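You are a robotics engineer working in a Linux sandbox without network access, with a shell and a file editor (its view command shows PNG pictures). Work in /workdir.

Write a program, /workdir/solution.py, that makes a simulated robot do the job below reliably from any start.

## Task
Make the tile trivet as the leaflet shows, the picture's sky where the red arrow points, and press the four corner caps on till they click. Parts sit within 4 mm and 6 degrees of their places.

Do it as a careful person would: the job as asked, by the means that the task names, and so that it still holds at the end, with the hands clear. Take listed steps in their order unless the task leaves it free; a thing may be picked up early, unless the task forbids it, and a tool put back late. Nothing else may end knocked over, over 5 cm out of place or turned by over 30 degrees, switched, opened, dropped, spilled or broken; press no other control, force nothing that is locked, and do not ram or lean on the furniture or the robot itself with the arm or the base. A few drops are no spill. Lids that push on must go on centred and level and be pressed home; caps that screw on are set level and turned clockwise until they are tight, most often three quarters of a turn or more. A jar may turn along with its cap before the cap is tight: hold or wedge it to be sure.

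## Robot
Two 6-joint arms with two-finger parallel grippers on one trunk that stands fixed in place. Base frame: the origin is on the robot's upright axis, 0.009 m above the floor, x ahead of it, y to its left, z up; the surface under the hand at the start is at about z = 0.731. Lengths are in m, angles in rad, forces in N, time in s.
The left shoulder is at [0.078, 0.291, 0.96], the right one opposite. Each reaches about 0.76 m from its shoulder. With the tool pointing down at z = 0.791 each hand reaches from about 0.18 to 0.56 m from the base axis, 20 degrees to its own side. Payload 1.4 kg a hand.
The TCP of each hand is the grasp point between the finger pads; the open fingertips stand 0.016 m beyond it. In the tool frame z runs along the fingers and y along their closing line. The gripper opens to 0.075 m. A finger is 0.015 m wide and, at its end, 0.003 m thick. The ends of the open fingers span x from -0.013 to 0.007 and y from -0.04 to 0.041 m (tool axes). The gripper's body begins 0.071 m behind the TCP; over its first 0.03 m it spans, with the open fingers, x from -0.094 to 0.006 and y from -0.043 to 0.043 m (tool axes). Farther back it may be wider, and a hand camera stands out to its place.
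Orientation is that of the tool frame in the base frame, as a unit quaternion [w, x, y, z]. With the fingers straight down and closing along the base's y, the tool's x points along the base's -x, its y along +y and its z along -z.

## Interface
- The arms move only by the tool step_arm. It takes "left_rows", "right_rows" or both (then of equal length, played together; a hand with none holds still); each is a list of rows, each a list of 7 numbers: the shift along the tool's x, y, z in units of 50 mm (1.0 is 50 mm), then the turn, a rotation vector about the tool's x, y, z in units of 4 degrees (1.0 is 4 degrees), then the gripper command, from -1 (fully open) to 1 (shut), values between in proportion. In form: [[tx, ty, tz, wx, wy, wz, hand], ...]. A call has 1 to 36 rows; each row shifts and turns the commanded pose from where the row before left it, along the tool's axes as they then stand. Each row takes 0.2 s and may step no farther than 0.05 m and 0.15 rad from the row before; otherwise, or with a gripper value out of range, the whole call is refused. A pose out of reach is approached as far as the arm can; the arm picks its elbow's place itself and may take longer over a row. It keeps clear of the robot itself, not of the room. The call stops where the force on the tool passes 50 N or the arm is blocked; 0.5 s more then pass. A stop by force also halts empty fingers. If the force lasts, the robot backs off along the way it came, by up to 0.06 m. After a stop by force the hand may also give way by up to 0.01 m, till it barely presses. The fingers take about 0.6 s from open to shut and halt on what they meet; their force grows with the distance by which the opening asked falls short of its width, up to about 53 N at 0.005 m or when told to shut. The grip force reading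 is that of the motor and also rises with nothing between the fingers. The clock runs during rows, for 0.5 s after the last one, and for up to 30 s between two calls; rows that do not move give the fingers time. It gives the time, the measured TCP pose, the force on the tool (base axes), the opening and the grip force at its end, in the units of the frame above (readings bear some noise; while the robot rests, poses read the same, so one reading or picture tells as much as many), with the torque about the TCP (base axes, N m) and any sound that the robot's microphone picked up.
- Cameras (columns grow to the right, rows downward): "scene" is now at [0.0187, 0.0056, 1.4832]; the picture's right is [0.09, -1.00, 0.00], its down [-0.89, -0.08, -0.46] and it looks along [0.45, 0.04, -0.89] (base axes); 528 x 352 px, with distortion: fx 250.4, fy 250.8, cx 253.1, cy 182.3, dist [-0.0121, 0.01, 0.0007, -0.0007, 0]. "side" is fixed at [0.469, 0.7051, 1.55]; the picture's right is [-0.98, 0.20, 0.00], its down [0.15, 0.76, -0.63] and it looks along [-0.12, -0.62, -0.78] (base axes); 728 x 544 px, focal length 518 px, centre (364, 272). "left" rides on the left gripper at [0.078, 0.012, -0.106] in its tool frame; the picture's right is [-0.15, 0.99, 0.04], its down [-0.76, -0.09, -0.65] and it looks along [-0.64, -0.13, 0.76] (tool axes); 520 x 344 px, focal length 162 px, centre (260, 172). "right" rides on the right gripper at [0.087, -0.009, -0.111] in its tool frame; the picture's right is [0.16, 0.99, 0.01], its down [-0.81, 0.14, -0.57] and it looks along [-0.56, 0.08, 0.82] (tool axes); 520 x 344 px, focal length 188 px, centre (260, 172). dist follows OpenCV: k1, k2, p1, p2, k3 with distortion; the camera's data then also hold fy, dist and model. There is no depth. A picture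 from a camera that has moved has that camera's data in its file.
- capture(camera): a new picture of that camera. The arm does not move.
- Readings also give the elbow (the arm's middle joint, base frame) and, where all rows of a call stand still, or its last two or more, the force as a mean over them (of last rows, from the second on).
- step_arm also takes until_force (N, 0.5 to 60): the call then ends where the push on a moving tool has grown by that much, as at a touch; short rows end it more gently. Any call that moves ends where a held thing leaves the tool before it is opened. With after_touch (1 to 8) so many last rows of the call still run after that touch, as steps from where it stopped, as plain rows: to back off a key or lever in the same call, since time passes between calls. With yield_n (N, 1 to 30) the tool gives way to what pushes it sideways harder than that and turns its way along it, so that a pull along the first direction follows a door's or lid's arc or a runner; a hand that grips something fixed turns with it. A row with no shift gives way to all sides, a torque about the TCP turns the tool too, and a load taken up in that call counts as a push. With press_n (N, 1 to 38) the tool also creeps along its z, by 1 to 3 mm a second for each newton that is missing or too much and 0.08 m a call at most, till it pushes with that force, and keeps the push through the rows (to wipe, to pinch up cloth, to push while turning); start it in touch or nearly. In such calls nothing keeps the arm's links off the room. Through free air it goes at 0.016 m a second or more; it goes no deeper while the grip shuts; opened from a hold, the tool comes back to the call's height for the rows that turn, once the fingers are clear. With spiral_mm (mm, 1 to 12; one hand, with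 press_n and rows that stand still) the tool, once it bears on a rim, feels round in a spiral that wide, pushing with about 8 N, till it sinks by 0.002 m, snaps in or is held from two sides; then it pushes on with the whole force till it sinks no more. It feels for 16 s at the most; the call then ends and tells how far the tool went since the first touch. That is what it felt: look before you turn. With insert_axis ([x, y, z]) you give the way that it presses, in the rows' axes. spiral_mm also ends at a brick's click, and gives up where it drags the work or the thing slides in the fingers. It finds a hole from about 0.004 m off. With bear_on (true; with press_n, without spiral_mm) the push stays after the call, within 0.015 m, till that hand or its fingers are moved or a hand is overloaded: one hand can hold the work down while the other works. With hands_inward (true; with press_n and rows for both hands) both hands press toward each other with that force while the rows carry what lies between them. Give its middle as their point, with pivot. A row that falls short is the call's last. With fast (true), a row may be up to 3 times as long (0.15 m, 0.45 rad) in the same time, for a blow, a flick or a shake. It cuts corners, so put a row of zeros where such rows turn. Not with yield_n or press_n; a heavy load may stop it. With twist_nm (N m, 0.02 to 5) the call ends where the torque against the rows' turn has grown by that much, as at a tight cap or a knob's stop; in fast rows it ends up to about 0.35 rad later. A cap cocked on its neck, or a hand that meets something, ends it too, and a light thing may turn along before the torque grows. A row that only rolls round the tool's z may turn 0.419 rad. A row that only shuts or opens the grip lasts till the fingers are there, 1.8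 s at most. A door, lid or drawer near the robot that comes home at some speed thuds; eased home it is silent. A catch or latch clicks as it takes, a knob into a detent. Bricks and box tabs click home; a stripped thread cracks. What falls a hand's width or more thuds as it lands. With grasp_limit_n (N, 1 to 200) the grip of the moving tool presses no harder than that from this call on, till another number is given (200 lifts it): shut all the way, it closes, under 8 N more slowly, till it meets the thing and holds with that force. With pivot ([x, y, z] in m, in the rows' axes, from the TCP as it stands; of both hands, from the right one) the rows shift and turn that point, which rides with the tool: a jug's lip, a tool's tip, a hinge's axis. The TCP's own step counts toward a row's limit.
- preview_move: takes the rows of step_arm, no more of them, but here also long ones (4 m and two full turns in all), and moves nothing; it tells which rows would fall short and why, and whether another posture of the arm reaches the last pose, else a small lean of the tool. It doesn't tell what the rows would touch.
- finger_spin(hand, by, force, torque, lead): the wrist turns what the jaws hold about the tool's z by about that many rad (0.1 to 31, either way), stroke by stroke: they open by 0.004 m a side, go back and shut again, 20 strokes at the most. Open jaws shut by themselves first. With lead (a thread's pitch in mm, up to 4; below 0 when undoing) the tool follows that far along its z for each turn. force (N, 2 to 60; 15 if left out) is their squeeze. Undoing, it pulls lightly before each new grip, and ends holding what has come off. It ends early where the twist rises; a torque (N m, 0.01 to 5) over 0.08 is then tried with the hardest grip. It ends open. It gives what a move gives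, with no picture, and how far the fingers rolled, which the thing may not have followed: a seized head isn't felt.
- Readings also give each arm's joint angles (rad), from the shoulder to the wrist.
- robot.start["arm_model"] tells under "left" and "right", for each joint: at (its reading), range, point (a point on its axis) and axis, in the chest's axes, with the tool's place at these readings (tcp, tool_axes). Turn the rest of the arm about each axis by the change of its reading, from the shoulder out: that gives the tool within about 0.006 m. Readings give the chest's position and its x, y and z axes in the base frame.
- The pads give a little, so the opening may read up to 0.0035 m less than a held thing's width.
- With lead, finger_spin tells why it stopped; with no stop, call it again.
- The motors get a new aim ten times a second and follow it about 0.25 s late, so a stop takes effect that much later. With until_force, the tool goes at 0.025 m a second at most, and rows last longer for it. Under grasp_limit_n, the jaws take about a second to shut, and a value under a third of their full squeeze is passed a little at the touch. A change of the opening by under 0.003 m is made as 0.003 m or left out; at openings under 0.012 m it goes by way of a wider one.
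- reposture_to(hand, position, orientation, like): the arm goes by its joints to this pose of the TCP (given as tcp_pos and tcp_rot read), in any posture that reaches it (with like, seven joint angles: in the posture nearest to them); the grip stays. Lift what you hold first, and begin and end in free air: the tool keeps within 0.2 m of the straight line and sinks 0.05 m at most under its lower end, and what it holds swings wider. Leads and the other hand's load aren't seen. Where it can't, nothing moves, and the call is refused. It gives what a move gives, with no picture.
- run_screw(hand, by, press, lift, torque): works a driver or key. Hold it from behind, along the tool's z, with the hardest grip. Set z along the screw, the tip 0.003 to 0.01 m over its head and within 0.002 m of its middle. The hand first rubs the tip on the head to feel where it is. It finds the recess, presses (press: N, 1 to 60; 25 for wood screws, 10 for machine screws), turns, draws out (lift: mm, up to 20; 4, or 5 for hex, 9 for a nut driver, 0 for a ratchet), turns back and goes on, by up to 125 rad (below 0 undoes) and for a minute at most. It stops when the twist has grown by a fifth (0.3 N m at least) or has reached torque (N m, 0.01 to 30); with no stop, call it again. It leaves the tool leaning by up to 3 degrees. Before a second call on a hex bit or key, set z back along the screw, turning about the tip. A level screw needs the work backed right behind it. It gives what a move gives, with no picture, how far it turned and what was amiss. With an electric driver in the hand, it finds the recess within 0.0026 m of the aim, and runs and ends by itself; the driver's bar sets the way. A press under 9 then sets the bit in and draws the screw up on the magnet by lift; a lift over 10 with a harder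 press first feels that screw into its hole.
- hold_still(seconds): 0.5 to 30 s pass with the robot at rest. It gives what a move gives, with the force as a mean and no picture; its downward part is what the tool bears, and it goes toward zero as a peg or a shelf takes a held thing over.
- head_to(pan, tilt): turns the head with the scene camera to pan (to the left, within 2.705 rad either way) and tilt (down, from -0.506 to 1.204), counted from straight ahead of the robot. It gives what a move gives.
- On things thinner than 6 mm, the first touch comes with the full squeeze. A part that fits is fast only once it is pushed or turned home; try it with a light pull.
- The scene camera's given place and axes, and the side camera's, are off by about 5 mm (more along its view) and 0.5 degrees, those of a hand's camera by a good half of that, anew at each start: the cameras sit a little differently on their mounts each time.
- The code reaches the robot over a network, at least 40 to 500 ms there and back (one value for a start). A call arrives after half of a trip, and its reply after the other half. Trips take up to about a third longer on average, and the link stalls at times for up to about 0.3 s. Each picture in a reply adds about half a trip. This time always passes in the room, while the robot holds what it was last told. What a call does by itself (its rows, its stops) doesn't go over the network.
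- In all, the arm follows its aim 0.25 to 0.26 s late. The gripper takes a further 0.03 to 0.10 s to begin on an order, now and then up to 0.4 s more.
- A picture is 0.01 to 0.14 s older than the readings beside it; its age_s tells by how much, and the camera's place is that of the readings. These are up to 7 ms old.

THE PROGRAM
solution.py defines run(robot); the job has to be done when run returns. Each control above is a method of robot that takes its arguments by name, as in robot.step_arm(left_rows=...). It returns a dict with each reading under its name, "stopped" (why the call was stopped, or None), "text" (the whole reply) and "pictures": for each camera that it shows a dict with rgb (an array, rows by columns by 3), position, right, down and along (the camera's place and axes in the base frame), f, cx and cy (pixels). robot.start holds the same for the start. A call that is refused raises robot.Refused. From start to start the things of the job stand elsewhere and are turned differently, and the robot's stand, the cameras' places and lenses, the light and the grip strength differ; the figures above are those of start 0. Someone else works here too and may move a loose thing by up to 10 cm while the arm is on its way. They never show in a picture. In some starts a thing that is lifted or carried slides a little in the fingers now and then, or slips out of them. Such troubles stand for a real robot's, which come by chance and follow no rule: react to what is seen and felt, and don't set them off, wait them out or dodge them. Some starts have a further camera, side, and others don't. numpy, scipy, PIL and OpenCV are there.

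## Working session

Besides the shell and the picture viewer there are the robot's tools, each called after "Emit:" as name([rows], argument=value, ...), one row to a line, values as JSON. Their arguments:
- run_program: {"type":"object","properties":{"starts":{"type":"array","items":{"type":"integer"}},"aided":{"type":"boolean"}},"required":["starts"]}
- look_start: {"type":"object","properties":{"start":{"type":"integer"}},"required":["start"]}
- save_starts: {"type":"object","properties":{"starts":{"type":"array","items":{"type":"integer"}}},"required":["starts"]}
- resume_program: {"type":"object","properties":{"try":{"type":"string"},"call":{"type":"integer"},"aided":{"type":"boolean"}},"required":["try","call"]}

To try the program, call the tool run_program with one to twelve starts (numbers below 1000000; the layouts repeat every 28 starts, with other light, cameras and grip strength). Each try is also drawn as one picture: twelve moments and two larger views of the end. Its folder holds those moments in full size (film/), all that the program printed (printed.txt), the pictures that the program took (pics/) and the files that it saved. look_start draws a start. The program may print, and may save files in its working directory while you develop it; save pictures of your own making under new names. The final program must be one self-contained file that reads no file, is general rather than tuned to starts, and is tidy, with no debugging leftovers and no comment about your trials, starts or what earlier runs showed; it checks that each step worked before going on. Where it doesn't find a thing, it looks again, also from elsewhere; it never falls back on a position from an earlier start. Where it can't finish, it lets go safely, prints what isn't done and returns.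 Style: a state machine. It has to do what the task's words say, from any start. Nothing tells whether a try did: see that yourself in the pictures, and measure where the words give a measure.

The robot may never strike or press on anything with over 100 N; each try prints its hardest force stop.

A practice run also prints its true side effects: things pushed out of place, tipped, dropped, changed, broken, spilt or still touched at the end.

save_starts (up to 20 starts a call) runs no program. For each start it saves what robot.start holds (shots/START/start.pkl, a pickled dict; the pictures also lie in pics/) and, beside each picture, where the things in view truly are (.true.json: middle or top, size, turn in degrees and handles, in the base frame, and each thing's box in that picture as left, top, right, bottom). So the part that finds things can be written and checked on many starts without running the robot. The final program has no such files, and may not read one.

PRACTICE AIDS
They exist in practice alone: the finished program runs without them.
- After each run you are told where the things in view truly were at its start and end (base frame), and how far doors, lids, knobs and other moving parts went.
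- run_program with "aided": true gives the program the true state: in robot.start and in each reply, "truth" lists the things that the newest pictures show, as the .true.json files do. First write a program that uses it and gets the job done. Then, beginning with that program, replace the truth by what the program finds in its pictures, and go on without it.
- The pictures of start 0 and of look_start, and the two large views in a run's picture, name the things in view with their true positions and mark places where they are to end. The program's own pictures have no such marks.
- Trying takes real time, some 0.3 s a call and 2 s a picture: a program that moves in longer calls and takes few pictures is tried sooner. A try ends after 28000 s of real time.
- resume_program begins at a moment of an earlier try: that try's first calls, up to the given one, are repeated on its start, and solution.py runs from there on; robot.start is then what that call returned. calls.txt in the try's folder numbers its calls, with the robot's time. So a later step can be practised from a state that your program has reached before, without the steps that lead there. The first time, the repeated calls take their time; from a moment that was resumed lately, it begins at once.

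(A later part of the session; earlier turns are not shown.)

```bash
cd /workdir && cat src/50* src/60*
```

```text
# ---------------------------------------------------------------- the table and what is on it

TABLE_HEIGHT = 0.735  # roughly; the calibration finds it
CELL = 2 * MM
MAP_X, MAP_Y = np.arange(0, 1.0, CELL), np.arange(-0.9, 0.9, CELL)
COLUMNS = MM * np.array([box(55, 55, 850, 990, 60, y) for y in (-300, 300)])
ALL_TURNS = {"board": np.arange(0, 360, 10) * DEG, "tile": np.arange(0, 360, 15) * DEG,
             "rail": np.arange(-90, 90, 3) * DEG, "cap": np.zeros(1)}
SMALL_TURNS = {"board": np.arange(-12, 13, 2) * DEG, "tile": np.arange(-15, 16, 3) * DEG,
               "rail": np.arange(-5, 6) * DEG, "cap": np.zeros(1)}
FAIR_LIKENESS, GOOD_LIKENESS = 0.5, 0.68


class Part:
    """A piece of the kit: where it lies, and its slot on the board once it is built in."""

    def __init__(self, name, shape):
        self.name, self.shape = name, shape
        self.pose = None
        self.slot = None
        self.score = 0.0


def map_cells(points):
    """Index of the map cell under each point."""
    return (np.clip(np.round((points[..., 1] - MAP_Y[0]) / CELL), 0, len(MAP_Y) - 1).astype(int),
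            np.clip(np.round((points[..., 0] - MAP_X[0]) / CELL), 0, len(MAP_X) - 1).astype(int))


def depth_inside(mask):
    return CELL * cv2.distanceTransform(mask.astype(np.uint8), cv2.DIST_L2, 5)


def footprint(pose, corners):
    """The four corners of a box's base, in map pixels."""
    (x0, y0, _), (x1, y1, _) = corners
    rows, columns = map_cells(carried(pose, np.array([[x0, y0, 0], [x1, y0, 0],
                                                      [x1, y1, 0], [x0, y1, 0]])))
    return np.int32(np.c_[columns, rows])


class Table:
    """What is known of the table top: its height, its free area and the kit's parts."""

    def __init__(self, arms, scale, board_pose):
        self.arms, self.unit = arms, scale * MM
        self.height = board_pose[2, 3] - BOARD_HEIGHT * self.unit
        self.board = Part("board", board_shape(scale))
        self.board.pose = board_pose
        self.parts = [Part(f"tile {column + 1} of row {row + 1}", tile_shape(scale, row, column))
                      for row in range(3) for column in range(4)]
        for name, shape, count in (("short rail", rail_shape(scale, False), 2),
                                   ("long rail", rail_shape(scale, True), 2),
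                                   ("cap", cap_shape(scale), 4)):
            self.parts += [Part(name, shape) for _ in range(count)]
        self.bare = self.top = self.fixtures = self.earlier = self.changed = None
        self.false_finds = []

    def loose(self):
        return [part for part in self.parts if part.slot is None and part.pose is not None]

    def built(self):
        return [part for part in self.parts if part.slot is not None]

    def missing(self):
        return [part for part in self.parts if part.slot is None and part.pose is None]

    def lying_in(self, area):
        return [part for part in self.loose()
                if area[map_cells(carried(part.pose, part.shape.underside))].any()]

    def solids(self, without=None):
        """Shape and pose of the board, as far as it is built, and of the loose parts."""
        return [(part.shape, part.pose) for part in [self.board] + self.loose() if part is not without]

    def laid_flat(self, view):
        rgb, seen = view.from_above(shift(z=self.height), MAP_X, MAP_Y)
        return tones(cv2.GaussianBlur(rgb, (0, 0), 1.5)), seen

    def find_surface(self, view):
        """Maps the bare table: the even surface that surrounds the board."""
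        picture, seen = self.laid_flat(view)
        around = self.area([self.board], 0.08) & ~self.area([self.board], 0.02) & seen
        alike = (np.abs(picture - np.median(picture[around], 0)) < [0.3, 0.07, 0.1]).all(2)
        contrast = length(cv2.morphologyEx(picture, cv2.MORPH_GRADIENT, np.ones((3, 3))))
        patches = ndimage.label(depth_inside(seen & alike & (contrast < 0.04)) > 4 * MM)[0]
        touching = np.flatnonzero(np.bincount(patches[around & (patches > 0)]) > 50)
        span = np.zeros(patches.shape, np.uint8)
        core = np.isin(patches, touching).astype(np.uint8)
        cv2.fillConvexPoly(span, cv2.convexHull(cv2.findNonZero(core)), 1)
        near = MAP_X < self.board.pose[0, 3] + 0.1
        self.bare = depth_inside(~((core > 0) | (patches > 0) & (span > 0) & near)) < 0.01

    def find_fixtures(self):
        """Maps what is neither table nor kit; behind the table's near edge it may stand tall."""
        self.bare |= self.area([self.board] + self.loose(), 0.015)
        self.top = depth_inside(depth_inside(~self.bare) < 0.018) > 0.018
        behind = ~self.top & np.maximum.accumulate(self.top, 1)
        self.fixtures = np.minimum(2 * depth_inside(behind), 0.3)
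        for corners in grown(np.array([PLATFORM, *COLUMNS]), 5 * MM):
            cv2.fillConvexPoly(self.fixtures, footprint(shift(), corners), corners[1, 2] - self.height)

    @staticmethod
    def area(parts, margin, moves=(shift(),)):
        """The map cells under these parts, after each of the moves."""
        mask = np.zeros((len(MAP_Y), len(MAP_X)), np.uint8)
        for part in parts:
            for move in moves:
                bulk = grown(np.outer([-1, 1], part.shape.size), margin)
                cv2.fillConvexPoly(mask, footprint(move @ part.pose, bulk), 1)
        return mask > 0

    def relief(self, without=None):
        """Height of all things above the table, each with a 45 degree skirt as a margin."""
        layers = []
        for shape, pose in self.solids(without):
            for corners in shape.boxes:
                top = pose[2, 3] + corners[1, 2] - self.height
                layers += [(top - skirt, footprint(pose, grown(corners, skirt)))
                           for skirt in np.arange(0, min(top, 0.012), CELL)]
        heights = np.zeros_like(self.fixtures)
        for height, corners in sorted(layers, key=lambda layer: layer[0]):
            cv2.fillConvexPoly(heights, corners, height)
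        return np.maximum(heights, self.fixtures)

    def review(self, view, undisturbed):
        """Follows the board and the loose parts in a new scene picture; forgets what is gone."""
        board = self.board
        guess, _ = view.search(board.shape, board.pose, 0.14, np.arange(-40, 41, 4) * DEG, 5 * MM)
        board.pose, _ = view.measure(board.shape, guess, spread=ON_TABLE * [1, 1, 1e-3, 1e-3, 1e-3, 1])
        for part in self.loose():
            if view.shows(carried(part.pose, part.shape.underside)).mean() > 0.8:
                pose, score = view.search(part.shape, part.pose, 0.012, SMALL_TURNS[part.shape.kind], 3 * MM)
                if score < part.score - 0.12:
                    part.pose, undisturbed = None, False
                elif length(origin(pose) - origin(part.pose)) > 0.01:
                    part.pose = pose
                part.score = max(part.score, score - 0.03)
        picture, seen = self.laid_flat(view)
        picture -= np.median(picture[seen & self.bare], 0)
        if undisturbed or self.earlier is None:
            self.earlier = picture
        self.changed = cv2.blur(length(picture - self.earlier), (7, 7)) > 0.12

    def doubt(self, part):
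        """Forgets where a part lies, and is slower to find it there again."""
        self.false_finds.append((part.shape, origin(part.pose)))
        part.pose = None

    def identify(self, view, part):
        """Checks in a close picture which tile lies there, and which way up."""
        turns = np.add.outer(np.arange(0, 360, 90), [-8, 0, 8]).ravel() * DEG
        found = {tile: view.search(tile.shape, part.pose, 0.021, turns, 3 * MM) for tile in self.parts
                 if tile.shape.kind == "tile" and tile.slot is None}
        tile = max(found, key=lambda other: found[other][1] + 0.02 * (other is part))
        pose, score = found[tile]
        if score > GOOD_LIKENESS and (tile is not part or abs(between(part.pose, pose)[5]) > 45 * DEG):
            part.pose = None
            tile.pose, tile.score = pose, FAIR_LIKENESS
            raise Setback(f"the {part.name} looks different from close by")

    def discover(self, views, least):
        """Looks all over the table for the missing parts."""
        missing = self.missing()
        self.match(views, [part for part in missing if part.shape.kind != "cap"], least, 0.09, 0.35)
        self.match(views, [part for part in missing if part.shape.kind == "cap"], least, 0.05, 0.8)
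        self.find_fixtures()

    def match(self, views, missing, least, window, least_table):
        """Gives the parts the best matches that have enough table in a window round them.

        On the board, it only takes places where the picture has changed.
        """
        middle = shift(0.47, -0.05, self.height)
        known = self.bare | self.area([self.board] + self.loose(), 0.012) | (MAP_X < 0.225)
        table = cv2.blur(np.float32(known), (int(window / CELL),) * 2)
        scores, turns = {}, {}
        for shape in {part.shape for part in missing}:
            places, scores[shape], turns[shape] = map(np.array, zip(*(
                view.likeness(shape, middle, (0.35, 0.75), ALL_TURNS[shape.kind], 4 * MM) for view in views)))
            points = carried(middle, places[0])
            scores[shape] -= np.maximum(least_table - table[map_cells(points)], 0)
            for doubted, spot in self.false_finds:
                scores[shape] -= 0.15 * (doubted is shape) * (length(points - spot) < 0.03)
        while missing:
            taken = self.area(self.loose(), 6 * MM) | self.area([self.board], 6 * MM) & ~self.changed
            vacant = ~taken[map_cells(points)]
            part = max(missing, key=lambda other: (scores[other.shape] * vacant).max())
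            missing.remove(part)
            shape = part.shape
            which, best = np.unravel_index((scores[shape] * vacant).argmax(), scores[shape].shape)
            guess = level(*points[best], turns[shape][which, best])
            pose, score = views[which].search(shape, self.rested(shape, guess, origin(views[which].pose)),
                                              0.004, SMALL_TURNS[shape.kind], 3 * MM)
            if min(score, scores[shape][which, best] + 0.1) > least:
                part.pose, part.score = pose, FAIR_LIKENESS if which else score

    def rested(self, shape, pose, eye):
        """Moves a part that was seen from the eye up along that line, onto the board under it."""
        boxes = grown(self.board.shape.boxes, 2 * MM)
        for height in np.array([RAIL_HEIGHT, TILE_HEIGHT, 0]) * self.unit + self.board.pose[2, 3]:
            higher = shift(*(eye - origin(pose)) * (height - pose[2, 3]) / (eye[2] - pose[2, 3])) @ pose
            points = carried(inverse(self.board.pose) @ higher, shape.underside)[:, None]
            if ((points > boxes[:, 0]) & (points < boxes[:, 1])).all(2).any(1).mean() > 0.5:
                return higher
        return pose


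def find_board(view, shape, height):
    """The bare board's pose anywhere in the scene picture; its height follows from its size."""
    guess, score = view.search(shape, shift(0.47, 0, height), (0.28, 0.55), ALL_TURNS["board"], 6 * MM)
    pose, share = view.fit(shape, guess, [0.02, 0.02, 0.08, 1e-4, 1e-4, 0.1], radii=(6, 4, 3, 2, 2))
    if score < FAIR_LIKENESS or share < 0.4:
        raise Setback("the board is not in view")
    return pose
# ---------------------------------------------------------------- planning

HOVER = 0.045
JAW_ROOM = 0.009
CARRY_TILTS = np.array([-30, -15, 0, 10, 20, 30, 38, 45]) * DEG
BUILD_TILTS = np.array([-10, 0, 5, 10, 15, 20, 25, 30]) * DEG
# Costs rank the ways to do a thing: about 0 is easy, 10 is risky.
DETOUR_COST, AWKWARD_SLOT, AWKWARD_GRASP, HOPELESS = 4.0, 3.0, 9.0, 100.0
Move = collections.namedtuple("Move", "cost arm part grasp goal")


def cheapest(moves):
    return min(moves, key=lambda move: move.cost)


def hand_points(opening):
    """Points on the outside of the gripper and its camera, in the tool's frame."""
    finger = MM * np.array([[7, 0, 16], [-7, 0, 16], [7, 3, 16], [0, 3, 16], [-7, 3, 16], [-17, 3, 6],
                            [-32, 4, -9], [-55, 15, -32], [-90, 30, -71], [7, 12, -9], [7, 30, -52]])
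    body = MM * np.array([[6, 46, -75], [0, 46, -105], [-94, 46, -105], [-80, 30, -170],
                          [-10, 35, -170], [85, 25, -92], [103, 25, -105], [45, 10, -125]])
    half = np.r_[finger + [0, opening / 2, 0], body]
    return np.r_[half, half * [1, -1, 1]]


def opening_for(shape):
    return 2 * shape.size[1] + JAW_ROOM


def grasps_for(shape, building):
    """Tool poses in the part's frame, and what each costs.

    For building, tiles are held at their upper and lower edges, and rails so that the
    hand camera sees one of their holes.
    """
    sides, offsets = np.array([0, 180]), np.zeros(1)
    if shape.kind == "cap":
        sides = np.arange(0, 360, 20)
    elif shape.kind == "tile":
        sides, offsets = (sides, [0.004]) if building else (np.arange(0, 360, 90), [-0.008, 0.004, 0.016])
    else:
        offsets = [shape.size[0] - 0.076] if building else np.linspace(-0.7, 0.7, 7) * shape.size[0]
    side, offset, tilt = combinations(sides * DEG, offsets, BUILD_TILTS if building else CARRY_TILTS)
    corner = 7 * MM * np.sin(tilt)
    spots = spin(Z, side) @ shift(corner - offset, 0, 2 * MM + np.abs(corner))
    cost = (tilt / (0.25 if building else 0.5)) ** 2 + 2 * (offset / shape.size[0]) ** 2
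    return hand_at(spots, tilt), cost


def effort(table, relief, arm, poses, opening):
    """What it costs to have the hand at these poses: infinite out of reach, high among things."""
    cost = np.full(poses.shape[:-2], np.inf)
    able = arm.reaches(poses)
    able[able] = arm.reaches(raised(poses[able], HOVER))
    points = carried(poses[able], hand_points(opening))
    intrusion = np.maximum(relief[map_cells(points)] + table.height - points[..., 2], 0).max(-1, initial=0)
    elbow = arm.joints_for(poses[able])[:, 2]
    cost[able] = (np.minimum((intrusion / 0.0025) ** 2, 4000 * intrusion)
                  + 8 * np.maximum(0.85 - elbow, 0) + 3 * np.maximum(elbow - 2.5, 0))
    return cost


def grasp_costs(table, arm, part, poses, building):
    """The cost of each grasp for the part lying at each of the poses."""
    grasps, cost = grasps_for(part.shape, building)
    return cost + effort(table, table.relief(part), arm, poses[:, None] @ grasps, opening_for(part.shape))


def easiest_grasp(table, part, poses):
    return np.min([grasp_costs(table, arm, part, poses, False).min(1) for arm in table.arms], 0)


def slot_costs(table, arm, shape, slots, boards):
    """The cost of each grasp at each slot, for each pose of the board, which has to stay in sight."""
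    hands = slots[:, None] @ grasps_for(shape, True)[0]
    aside = np.maximum(length(origin(hands @ arm.mount)[..., :2]) - 0.16, 0)
    return 80 * aside + effort(table, table.fixtures, arm, boards[:, None, None] @ hands, opening_for(shape))


def best_of(part, arm, cost, goals, grasps):
    goal, grasp = np.unravel_index(cost.argmin(), cost.shape)
    return Move(cost.min(), arm, part, grasps[grasp], goals[goal])


def best_build(table, part, slots):
    """The cheapest way to bring the part straight to its slot."""
    board = table.board.pose
    return cheapest(best_of(part, arm, grasp_costs(table, arm, part, part.pose[None], True)
                            + slot_costs(table, arm, part.shape, slots, board[None])[0],
                            board @ slots, grasps_for(part.shape, True)[0]) for arm in table.arms)


def resting_places(table, part, reserved=False):
    """Free poses on the table for the part, and what each costs for being cramped."""
    others = [other for other in [table.board] + table.loose() if other is not part]
    room = depth_inside(table.top & ~(table.area(others, 0) | reserved) & (MAP_X > 0.2))
    turns = {"cap": [0, 90, 180, 270], "tile": np.arange(0, 360, 30), "rail": np.arange(0, 360, 15)}
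    x, y, turn = combinations(np.arange(0.24, 0.58, 0.02), np.arange(-0.66, 0.6, 0.02), turns[part.shape.kind])
    poses = level(x, y, table.height, turn * DEG)
    clearance = room[map_cells(carried(poses, part.shape.underside))].min(1)
    free = np.flatnonzero(clearance >= min(0.012, clearance.max()))
    chosen = np.random.default_rng(0).permutation(free)[:1500]
    return poses[chosen], 100 * np.maximum(0.028 - clearance[chosen], 0)


def best_detour(table, part, slots, board, reserved=False):
    """The cheapest move to a place on the table from which the part can be built in."""
    places, cramped = resting_places(table, part, reserved)
    onward = np.min([(grasp_costs(table, arm, part, places, True)
                      + slot_costs(table, arm, part.shape, slots, board[None])[0].min(0)).min(1)
                     for arm in table.arms], 0)
    # Failing that, a place between the arms lets the other one take over.
    onward = np.minimum(onward, 10 + 30 * length(origin(places)[:, :2] - [0.33, 0]))
    later = DETOUR_COST + cramped + onward + 2 * length(origin(places) - origin(part.pose))
    grasps, counted_twice = grasps_for(part.shape, False)
    return cheapest(best_of(part, arm, grasp_costs(table, arm, part, part.pose[None], False) - counted_twice
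                            + grasp_costs(table, arm, part, places, False) + later[:, None],
                            places, grasps) for arm in table.arms)


def best_drag(table, part):
    """The best way to drag a part by a fingertip on its top, to where it is easier to grasp."""
    bearing, way = np.meshgrid(np.arange(0, 360, 20) * DEG, np.arange(0.02, 0.11, 0.02), indexing="ij")
    goals = shift(way * np.cos(bearing), way * np.sin(bearing)) @ part.pose
    relief, cells = table.relief(part), map_cells(carried(goals, part.shape.underside))
    bumps = np.abs((relief - table.fixtures)[cells] + table.height - part.pose[2, 3]) + 0.02 * ~table.top[cells]
    goals, crossing = goals.reshape(-1, 4, 4), 3000 * bumps.mean(2).cumsum(1).ravel()
    later = np.minimum(easiest_grasp(table, part, goals), 20 + 60 * length(origin(goals)[:, :2] - [0.35, 0]))
    x, y, swing, lean, twist = combinations([-1, 0, 1], [-1, 0, 1], np.arange(0, 360, 45) * DEG,
                                            np.array([5, 25, 42, 50, 57]) * DEG, np.array([-90, 0, 90]) * DEG)
    inner = np.clip(part.shape.size - 0.01, 0, 0.06)
    spots = carried(part.pose, np.c_[x * inner[0], y * inner[1], 0 * x + part.shape.size[2]])
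    heel = shift(7 * MM * np.cos(twist), -3 * MM * np.sin(twist))
    moves = []
    for arm in table.arms:
        away = origin(part.pose) - SHOULDERS[arm.side]
        hands = hand_at(level(*spots.T, swing + np.arctan2(away[1], away[0])), lean) @ spin(Z, twist) @ heel
        cost = effort(table, relief, arm, hands, 0) + (lean / 0.5) ** 2 + np.abs(x) + np.abs(y)
        best = cost.argsort()[:60]
        touches = inverse(part.pose) @ hands[best]
        cost = cost[best] + effort(table, relief, arm, goals[:, None] @ touches, 0)
        moves.append(best_of(part, arm, cost + (later + crossing + 10 * way.ravel())[:, None], goals, touches))
    return cheapest(moves)


def step_costs(table, steps, boards):
    """What each of the steps costs at best, for each pose of the board."""
    shapes = {part.name: part.shape for part in table.parts}
    return np.array([np.min([(slot_costs(table, arm, shapes[name], slots[:1], boards)[:, 0]
                              + grasps_for(shapes[name], True)[1]).min(1) for arm in table.arms], 0)
                     for name, slots in steps])


def awkwardness(table, steps, boards):
    work = step_costs(table, steps, boards).clip(0, 10)
    return 0.5 * work.sum(0) + 5 * np.maximum(work - AWKWARD_SLOT / 2, 0).sum(0)


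def best_tow(table, steps):
    """The best way to pull the board by a peg into easier reach, and the area that it sweeps.

    Its cost is negative if the tow is worth while.
    """
    board = table.board
    present = awkwardness(table, steps, board.pose[None])
    side, tilt = combinations(np.arange(0, 360, 30) * DEG, np.array([0, 20]) * DEG)
    bearing = np.arange(0, 360, 20) * DEG
    pull = 0.02 * np.c_[np.cos(bearing), np.sin(bearing), 0 * bearing]
    crowd = np.array([carried(part.pose, part.shape.underside) for part in table.loose()])
    tows = []
    for peg in [origin(slots[0]) for name, slots in steps if name == "cap"]:
        stages = [board.pose]
        for _ in range(7):  # the board swings into line behind the peg
            hitch = origin(stages[-1] @ shift(*peg))
            turn = np.cross(hitch - origin(stages[-1]), pull)[:, 2] / (2 * peg @ peg)
            stages.append(level(*(hitch + pull).T, heading(stages[-1]) + turn) @ shift(*-peg))
        stages = np.array(stages[1:])
        near = np.abs(carried(inverse(stages)[:, :, None], crowd)) < board.shape.size + [4 * MM, 4 * MM, 1]
        crossed = np.logical_or.accumulate(near.all(4).any(3)).sum(2).ravel()
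        goals = stages.reshape(-1, 4, 4)
        overhang = (~table.top[map_cells(carried(goals, board.shape.underside))]).sum(1)
        later = (awkwardness(table, steps, goals) - present + DETOUR_COST + 2.5 * crossed
                 + 3 * overhang + 15 * length(origin(goals) - origin(board.pose)))
        grasps = hand_at(shift(*peg) @ spin(Z, side) @ shift(3 * MM * tilt, 0, 1.5 * MM + 7 * MM * tilt), tilt)
        for arm in table.arms:
            cost = effort(table, table.fixtures, arm, np.r_[[board.pose], goals][:, None] @ grasps, 0.02)
            cost = cost[0] + cost[1:] + 4 * tilt + later[:, None]
            far, direction = np.unravel_index(cost.min(1).argmin(), stages.shape[:2])
            tows.append((best_of(board, arm, cost, goals, grasps), stages[:far + 1, direction]))
    tow, stages = min(tows, key=lambda option: option[0].cost)
    return tow, table.area([board], 4 * MM, stages @ inverse(board.pose))


def leaflet(unit):
    """The steps in their order: the part's name and the poses on the board that it may take."""
    def slots(x, y, z, turns):
        return level(x * unit, y * unit, z * unit, np.array(turns) * DEG)

    side, top = PEGS[1]
    packed = TILE_WIDTH * np.array([0.5, 1.5, 2.5])  # the tiles get pushed against the rails
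    xs, ys = np.r_[packed - FIELD[0], FIELD[0] - packed[0]], FIELD[1] - packed
    return ([("short rail", slots(x, 0, 0, [90, 270])) for x in (-side, side)]
            + [("long rail", slots(0, top, 0, [0, 180]))]
            + [(f"tile {column + 1} of row {row + 1}", slots(x, y, 0, [0]))
               for row, y in enumerate(ys) for column, x in enumerate(xs)]
            + [("long rail", slots(0, -top, 0, [0, 180]))]
            + [("cap", slots(*peg, RAIL_HEIGHT, np.arange(0, 360, 20))) for peg in PEGS])
```

```bash
cd /workdir && cat src/70* src/75*
```

```text
# ---------------------------------------------------------------- handling

HEAD_TILT = 1.05


class Handler:
    """Moves the arms over the table, and handles the loose parts."""

    def __init__(self, robot):
        self.robot = robot
        self.arms = [Arm(robot, side) for side in SHOULDERS]
        self.arm = self.arms[0]  # the one at work
        self.table = None
        self.pan, self.scene_error = None, shift()

    def travel(self, arm, goal):
        """Takes the hand to the goal, over whatever lies between."""
        path = arm.route(goal)
        if self.table:
            points = hand_points(max(arm.width, arm.opening))
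            if arm.load:
                points = np.r_[points, carried(arm.hold, arm.load.shape.underside)]
            points = carried(path, points)
            ground = self.table.relief(arm.load)[map_cells(points)] + self.table.height
            lift = (ground + 0.01 - points[..., 2]).max(1).clip(0, 0.12)
            path = raised(path, ndimage.uniform_filter1d(ndimage.maximum_filter1d(lift, 25), 13))
        arm.follow(np.r_[straight(arm.pose, path[0]), path, straight(path[-1], goal)], 0.04)
        arm.settle(goal, 6 * MM, most_strain=0.05)

    def park(self, arm):
        outward = np.sign(SHOULDERS[arm.side][1])
        aside = hand_at(level(0.2, 0.56 * outward, 0.96, 1.1 * outward))
        if length(origin(aside) - origin(arm.pose)) > 0.03:
            self.travel(arm, aside)

    def call(self, arm, goal):
        """Brings an arm to the goal with the other one out of the way."""
        self.park(next(other for other in self.arms if other is not arm))
        self.arm = arm
        self.travel(arm, goal)

    def overview(self, pan=0.0):
        """The scene camera's picture with both arms out of the way."""
        for arm in sorted(self.arms, key=lambda arm: -abs(arm.pose[1, 3])):
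            self.park(arm)
        if pan != self.pan:
            self.robot.head_to(pan=pan, tilt=HEAD_TILT)
            self.pan = pan
        picture = self.robot.capture(camera="scene")["pictures"]["scene"]
        return View(picture, camera_pose(picture) @ self.scene_error)

    def locate(self, view, part, reach):
        """Measures a loose part in a hand camera's picture."""
        shape = part.shape
        guess, score = view.search(shape, part.pose, reach, SMALL_TURNS[shape.kind], 1.5 * MM)
        pose, share = view.measure(shape, guess, self.table.solids(part))
        if min(score, share) < 0.3 or score + share < 1.1:
            self.table.doubt(part)
            raise Setback(f"the {part.name} is not where it was seen")
        part.pose = pose

    def approach(self, move, opening):
        """Brings the hand just above its grasp on a loose part, steering by eye."""
        _, arm, part, grasp, _ = move
        arm.opening = opening
        self.call(arm, raised(part.pose @ grasp, HOVER))
        view = arm.look()
        if part.shape.kind == "tile":
            self.table.identify(view, part)
        self.locate(view, part, 0.025)
        for attempt in range(5):
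            if not arm.reaches(part.pose @ grasp, 0.01):
                break
            arm.go(raised(part.pose @ grasp, part.shape.size[2] + 5 * MM))
            self.locate(arm.look(), part, 0.008)
            if length((origin(part.pose @ grasp) - origin(arm.pose))[:2]) < (2 + 0.4 * attempt) * MM:
                return
        raise Setback(f"the hand does not get over the {part.name}")

    def touch_down(self, depth):
        """Lowers the hand until it rests lightly on something, about this far below."""
        arm = self.arm
        arm.nudge(-UP * (depth + 2 * MM))
        for _ in range(8):
            before = arm.pose[2, 3]
            arm.nudge(-UP * 2 * MM)
            if before - arm.pose[2, 3] < 0.5 * MM:
                return
        raise Setback("found nothing to rest on")

    def rise(self, height):
        self.arm.settle(raised(self.arm.pose, height), 5 * MM, most_strain=0.15)

    def let_go(self, room=6 * MM):
        arm = self.arm
        arm.grip(arm.width + room)
        arm.load = arm.hold = None
        self.rise(0.025)

    def pick(self, move):
        _, arm, part, grasp, _ = move
        self.approach(move, opening_for(part.shape))
        arm.settle(part.pose @ grasp, 1.2 * MM)
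        arm.grip(0)
        if abs(arm.width - 2 * part.shape.size[1] + 1 * MM) > 3 * MM:
            raise Setback(f"the fingers missed the {part.name}")
        along, _, deep = origin(inverse(arm.pose) @ part.pose) - origin(inverse(grasp))
        arm.load, arm.hold = part, shift(along, 0, deep) @ inverse(grasp)
        part.score = FAIR_LIKENESS
        arm.go(raised(arm.pose, 0.02))
        self.check_hold(arm.look())

    def check_hold(self, view):
        """Measures how the part sits in the fingers."""
        arm, shape = self.arm, self.arm.load.shape
        if not arm.holds():
            raise Setback(f"the {arm.load.name} slipped out")
        turn, spread = np.arctan2(-arm.hold[1, 0], arm.hold[1, 1]), IN_HAND * OUTLINE_ONLY
        if shape.kind != "cap":
            turn, spread = np.round(turn / (90 * DEG)) * 90 * DEG, IN_HAND
        slides = shift(*combinations(np.arange(-12, 13) * MM, [-MM, 0, MM]))
        slides = slides[length(origin(slides)) < shape.size[0] / 3]
        pose, share = view.fit(shape, view.choose(shape, arm.pose @ slides @ arm.hold @ spin(Z, turn)), spread)
        if share < 0.4:
            raise Setback(f"the {arm.load.name} has shifted in the fingers")
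        arm.hold = inverse(arm.pose) @ pose @ spin(Z, -turn)

    def put_down(self, goal):
        """Sets the held part on the table."""
        arm, part = self.arm, self.arm.load
        self.travel(arm, raised(goal @ inverse(arm.hold), HOVER))
        if not arm.holds():
            raise Setback(f"the {part.name} slipped out")
        arm.go(raised(goal @ inverse(arm.hold), 4 * MM))
        self.touch_down((arm.pose @ arm.hold)[2, 3] - self.table.height)
        pose = arm.pose @ arm.hold
        part.pose = level(pose[0, 3], pose[1, 3], self.table.height, heading(pose))
        self.let_go()

    def drag(self, move):
        """Slides a part along with the shut fingers bearing on its top."""
        _, arm, part, touch, goal = move
        way = origin(goal) - origin(part.pose)
        self.approach(move, 0)
        arm.settle(raised(part.pose @ touch, 4 * MM), 2 * MM)
        self.touch_down(3 * MM)
        arm.nudge(-UP * 9 * MM)
        arm.nudge(way * (1 + 8 * MM / length(way)))
        part.pose, part.score = shift(*way) @ part.pose, GOOD_LIKENESS
        self.rise(0.03)
# ---------------------------------------------------------------- building

class Builder(Handler):
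    """Fits the parts to the board."""

    def sight_board(self, view):
        """The board's pose as the working arm's camera sees it now."""
        arm, board = self.arm, self.table.board
        others = [(arm.load.shape, arm.pose @ arm.hold)] if arm.load else []
        pose, share = view.measure(board.shape, board.pose, others)
        if share < 0.78:
            guess, _ = view.search(board.shape, board.pose, 0.03, SMALL_TURNS["board"], 2 * MM)
            pose, share = max((pose, share), view.measure(board.shape, guess, others),
                              key=lambda found: found[1])
        if share < 0.5:
            raise Setback("the board is not where it was")
        board.pose = level(pose[0, 3], pose[1, 3], board.pose[2, 3], heading(pose))
        return pose

    def hand_to(self, arm, hand, opening):
        """Lowers the empty hand to a pose on the board; returns that pose in the base frame."""
        arm.opening = opening
        self.call(arm, raised(self.table.board.pose @ hand, 0.022))
        hand = self.sight_board(arm.look()) @ hand
        arm.settle(raised(hand, 0.014), 2.5 * MM)
        arm.settle(hand, 1.4 * MM)
        return hand

    def fingers_to(self, spot, turns=(0, 180)):
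        """Brings the handier arm's shut fingers to a spot on the board, a flat side toward its y."""
        turn, tilt, roll = combinations(np.array(turns) * DEG, BUILD_TILTS, np.array([-10, 0, 10]) * DEG)
        hands = hand_at(spot @ spin(Z, turn) @ shift(z=7 * MM * np.abs(np.sin(tilt))), tilt, roll)
        poses = self.table.board.pose @ hands
        costs = np.array([effort(self.table, self.table.fixtures, arm, poses, 0)
                          + 0.2 * length(arm.joints_for(poses) - arm.joints) + 2 * (arm is not self.arm)
                          + (tilt / 0.3) ** 2 + (roll / 0.12) ** 2 for arm in self.arms])
        if np.isinf(costs.min()):
            raise Setback("the board is out of reach")
        which, best = np.unravel_index(costs.argmin(), costs.shape)
        return self.hand_to(self.arms[which], hands[best], 0)

    def tow(self, move):
        """Pulls the board along the table by one of its pegs."""
        arm = move.arm
        self.hand_to(arm, move.grasp, 0.02)
        arm.grip(0)
        if not 2 * MM < arm.width < 0.01:
            raise Setback("the fingers missed the peg")
        goal = move.goal @ move.grasp
        strain = arm.settle(raised(goal, arm.pose[2, 3] - goal[2, 3]), 5 * MM, most_strain=0.1)
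        arm.nudge(-0.8 * strain, 0.01)
        self.let_go(0.025)

    def align(self, goal, tolerance):
        """Steers the held part to a pose over the board by eye; returns the board's pose."""
        arm = self.arm
        for attempt in range(10):
            view = arm.look()
            self.check_hold(view)
            board = self.sight_board(view)
            if self.miss(board @ goal) < tolerance * (1 + 0.15 * attempt):
                return board
            for _ in range(2):
                if self.miss(board @ goal) > tolerance:
                    arm.go(board @ goal @ inverse(arm.hold))
        raise Setback(f"the {arm.load.name} does not come to rest over its place")

    def offset(self, place):
        """How far the two ends of the held part are from a place, in its axes."""
        ends = np.outer([-1, 1], [self.arm.load.shape.size[0], 0, 0])
        return carried(inverse(place) @ self.arm.pose @ self.arm.hold, ends) - ends

    def miss(self, place):
        return length(self.offset(place) * [1, 1, 0.4]).max()

    def release(self, slot):
        """Lets go of the held part on the board."""
        pose = self.arm.pose @ self.arm.hold
        self.arm.load.pose = level(pose[0, 3], pose[1, 3], (self.table.board.pose @ slot)[2, 3], heading(pose))
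        self.let_go()

    def thread(self, slot):
        """Lowers the held part onto its pegs; returns its slot's pose in the base frame."""
        arm = self.arm
        peg_top = PEG_HEIGHT * self.table.unit - slot[2, 3] - arm.load.shape.boxes[-1, 0, 2]
        for _ in range(4):
            place = self.align(raised(slot, peg_top + 4 * MM), 0.9 * MM) @ slot
            arm.nudge(-UP * 0.015, 0.004)
            for radius in 4 * MM, 7 * MM, 10 * MM, 13 * MM:
                if self.offset(place)[:, 2].max() > peg_top - 5 * MM:
                    arm.stir(radius)
            if self.offset(place)[:, 2].max() < peg_top - 5 * MM:
                return place
            arm.nudge(UP * 0.014)
        raise Setback(f"the {arm.load.name} does not go onto its peg")

    def fit_rail(self, part, slot):
        """Threads a rail onto its two pegs, presses it down and feels that it is."""
        place = self.thread(slot)
        tiled = any(other.shape.kind == "tile" for other in self.table.built())
        self.touch_down(max(self.offset(place)[:, 2].mean() - tiled * TILE_HEIGHT * self.table.unit, 0))
        self.release(slot)
        for along in 0, 0.7, -0.7, 0:
            above = self.fingers_to(raised(slot, 0.012) @ shift(*part.shape.size * [along, 0, 1]),
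                                    range(0, 360, 30))
            self.arm.nudge(-UP * 0.024)
            gap = 0.012 - (above - self.arm.pose)[2, 3]
            self.rise(0.025)
            if along == 0 and -5 * MM < gap < 1.5 * MM:
                return
        raise Setback("the rail does not go all the way down")

    def push_tile(self, slot, turn, way):
        """Pushes a tile home along its y, turned by turn, from this far out."""
        spot = slot @ spin(Z, turn) @ shift(0, -TILE_WIDTH / 2 * self.table.unit - way - 0.011, 3 * MM)
        self.fingers_to(spot)
        direction = (self.table.board.pose @ spot)[:3, 1]
        self.arm.nudge(direction * (way + 0.014))
        self.arm.nudge(-direction * 0.011)
        self.rise(0.025)

    def misplacement(self, view, board, part, slot):
        """How far a tile lies from its slot (x, y and turn), and how sure that is."""
        whole, place = self.table.board.shape, board @ slot
        guess, score = view.search(whole.joined(part.shape, slot).excerpt(part.shape, slot), place,
                                   0.015, SMALL_TURNS["tile"], 1.5 * MM)
        pose, share = view.measure(part.shape, guess)
        return between(place, pose if share > 0.7 else guess)[[0, 1, 5]], score

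    def true_up(self, part, slot):
        """Looks at a tile on the board and pushes it until it sits in its slot."""
        for tolerance in np.array([1.8, 2.2, 2.6, 3, 3.5]) * MM:
            view = self.arm.look()
            (x, y, turn), score = self.misplacement(view, self.sight_board(view), part, slot)
            if score < FAIR_LIKENESS:
                break
            if max(abs(x), abs(y), abs(turn) * 0.04) < tolerance:
                return
            if x > tolerance and slot[0, 3] < TILE_WIDTH * self.table.unit:
                self.push_tile(slot @ shift(0, y), np.pi / 2, x)
            else:
                self.push_tile(slot, 0, max(-y, 0) + 2 * MM)
        raise Setback(f"the {part.name} is not in its place")

    def slide_in(self, start, way):
        """Slides a row's last tile up along the right rail, past its neighbour's corner."""
        arm, right, up = self.arm, start[:3, 0], start[:3, 1]
        arm.nudge(right * 9 * MM)
        for _ in range(3):
            arm.nudge(up * 0.02)
            if self.offset(start)[:, 1].mean() > 0.012:
                arm.nudge(up * (way - 0.02))
                return
            arm.nudge(-up * 0.02)
            arm.nudge(right * 4 * MM)
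        raise Setback("the row's last tile does not go in")

    def lay_tile(self, part, slot):
        """Sets a tile against its neighbour or rail, short of its place, and pushes it home."""
        width, short = TILE_WIDTH * self.table.unit, 0.013
        column = round(slot[0, 3] / width + 1.5)
        start = slot @ (shift(-4 * MM, -width - 8 * MM) if column == 3 else shift(4 * MM, -short))
        self.align(raised(start, 0.019), 2 * MM)
        board = self.align(raised(start, 2.5 * MM), 1.3 * MM)
        if column == 3:
            self.slide_in(board @ start, (slot - start)[1, 3] - short)
        else:
            self.arm.nudge(board[:3, 0] * -9 * MM)
        self.touch_down(1 * MM)
        _, y, height = self.offset(board @ slot).mean(0)
        if height > 5 * MM:
            raise Setback(f"the {part.name} rests on something")
        self.release(slot)
        self.push_tile(slot, 0, -y)
        if column == 2:
            self.push_tile(slot, np.pi / 2, 0)
        self.true_up(part, slot)

    def press_cap(self, part, slot):
        """Sets a cap on its peg and presses it, at last from on top, until it clicks."""
        self.arm.clicked = False
        self.thread(slot)
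        clicked = self.arm.press_home()
        self.release(slot)
        for _ in range(2):
            if not clicked:
                self.fingers_to(raised(slot, part.shape.size[2] + 4 * MM), range(0, 360, 30))
                self.arm.clicked = False
                clicked = self.arm.press_home()
                self.rise(0.025)
        if not clicked:
            raise Setback("the cap does not click")
```

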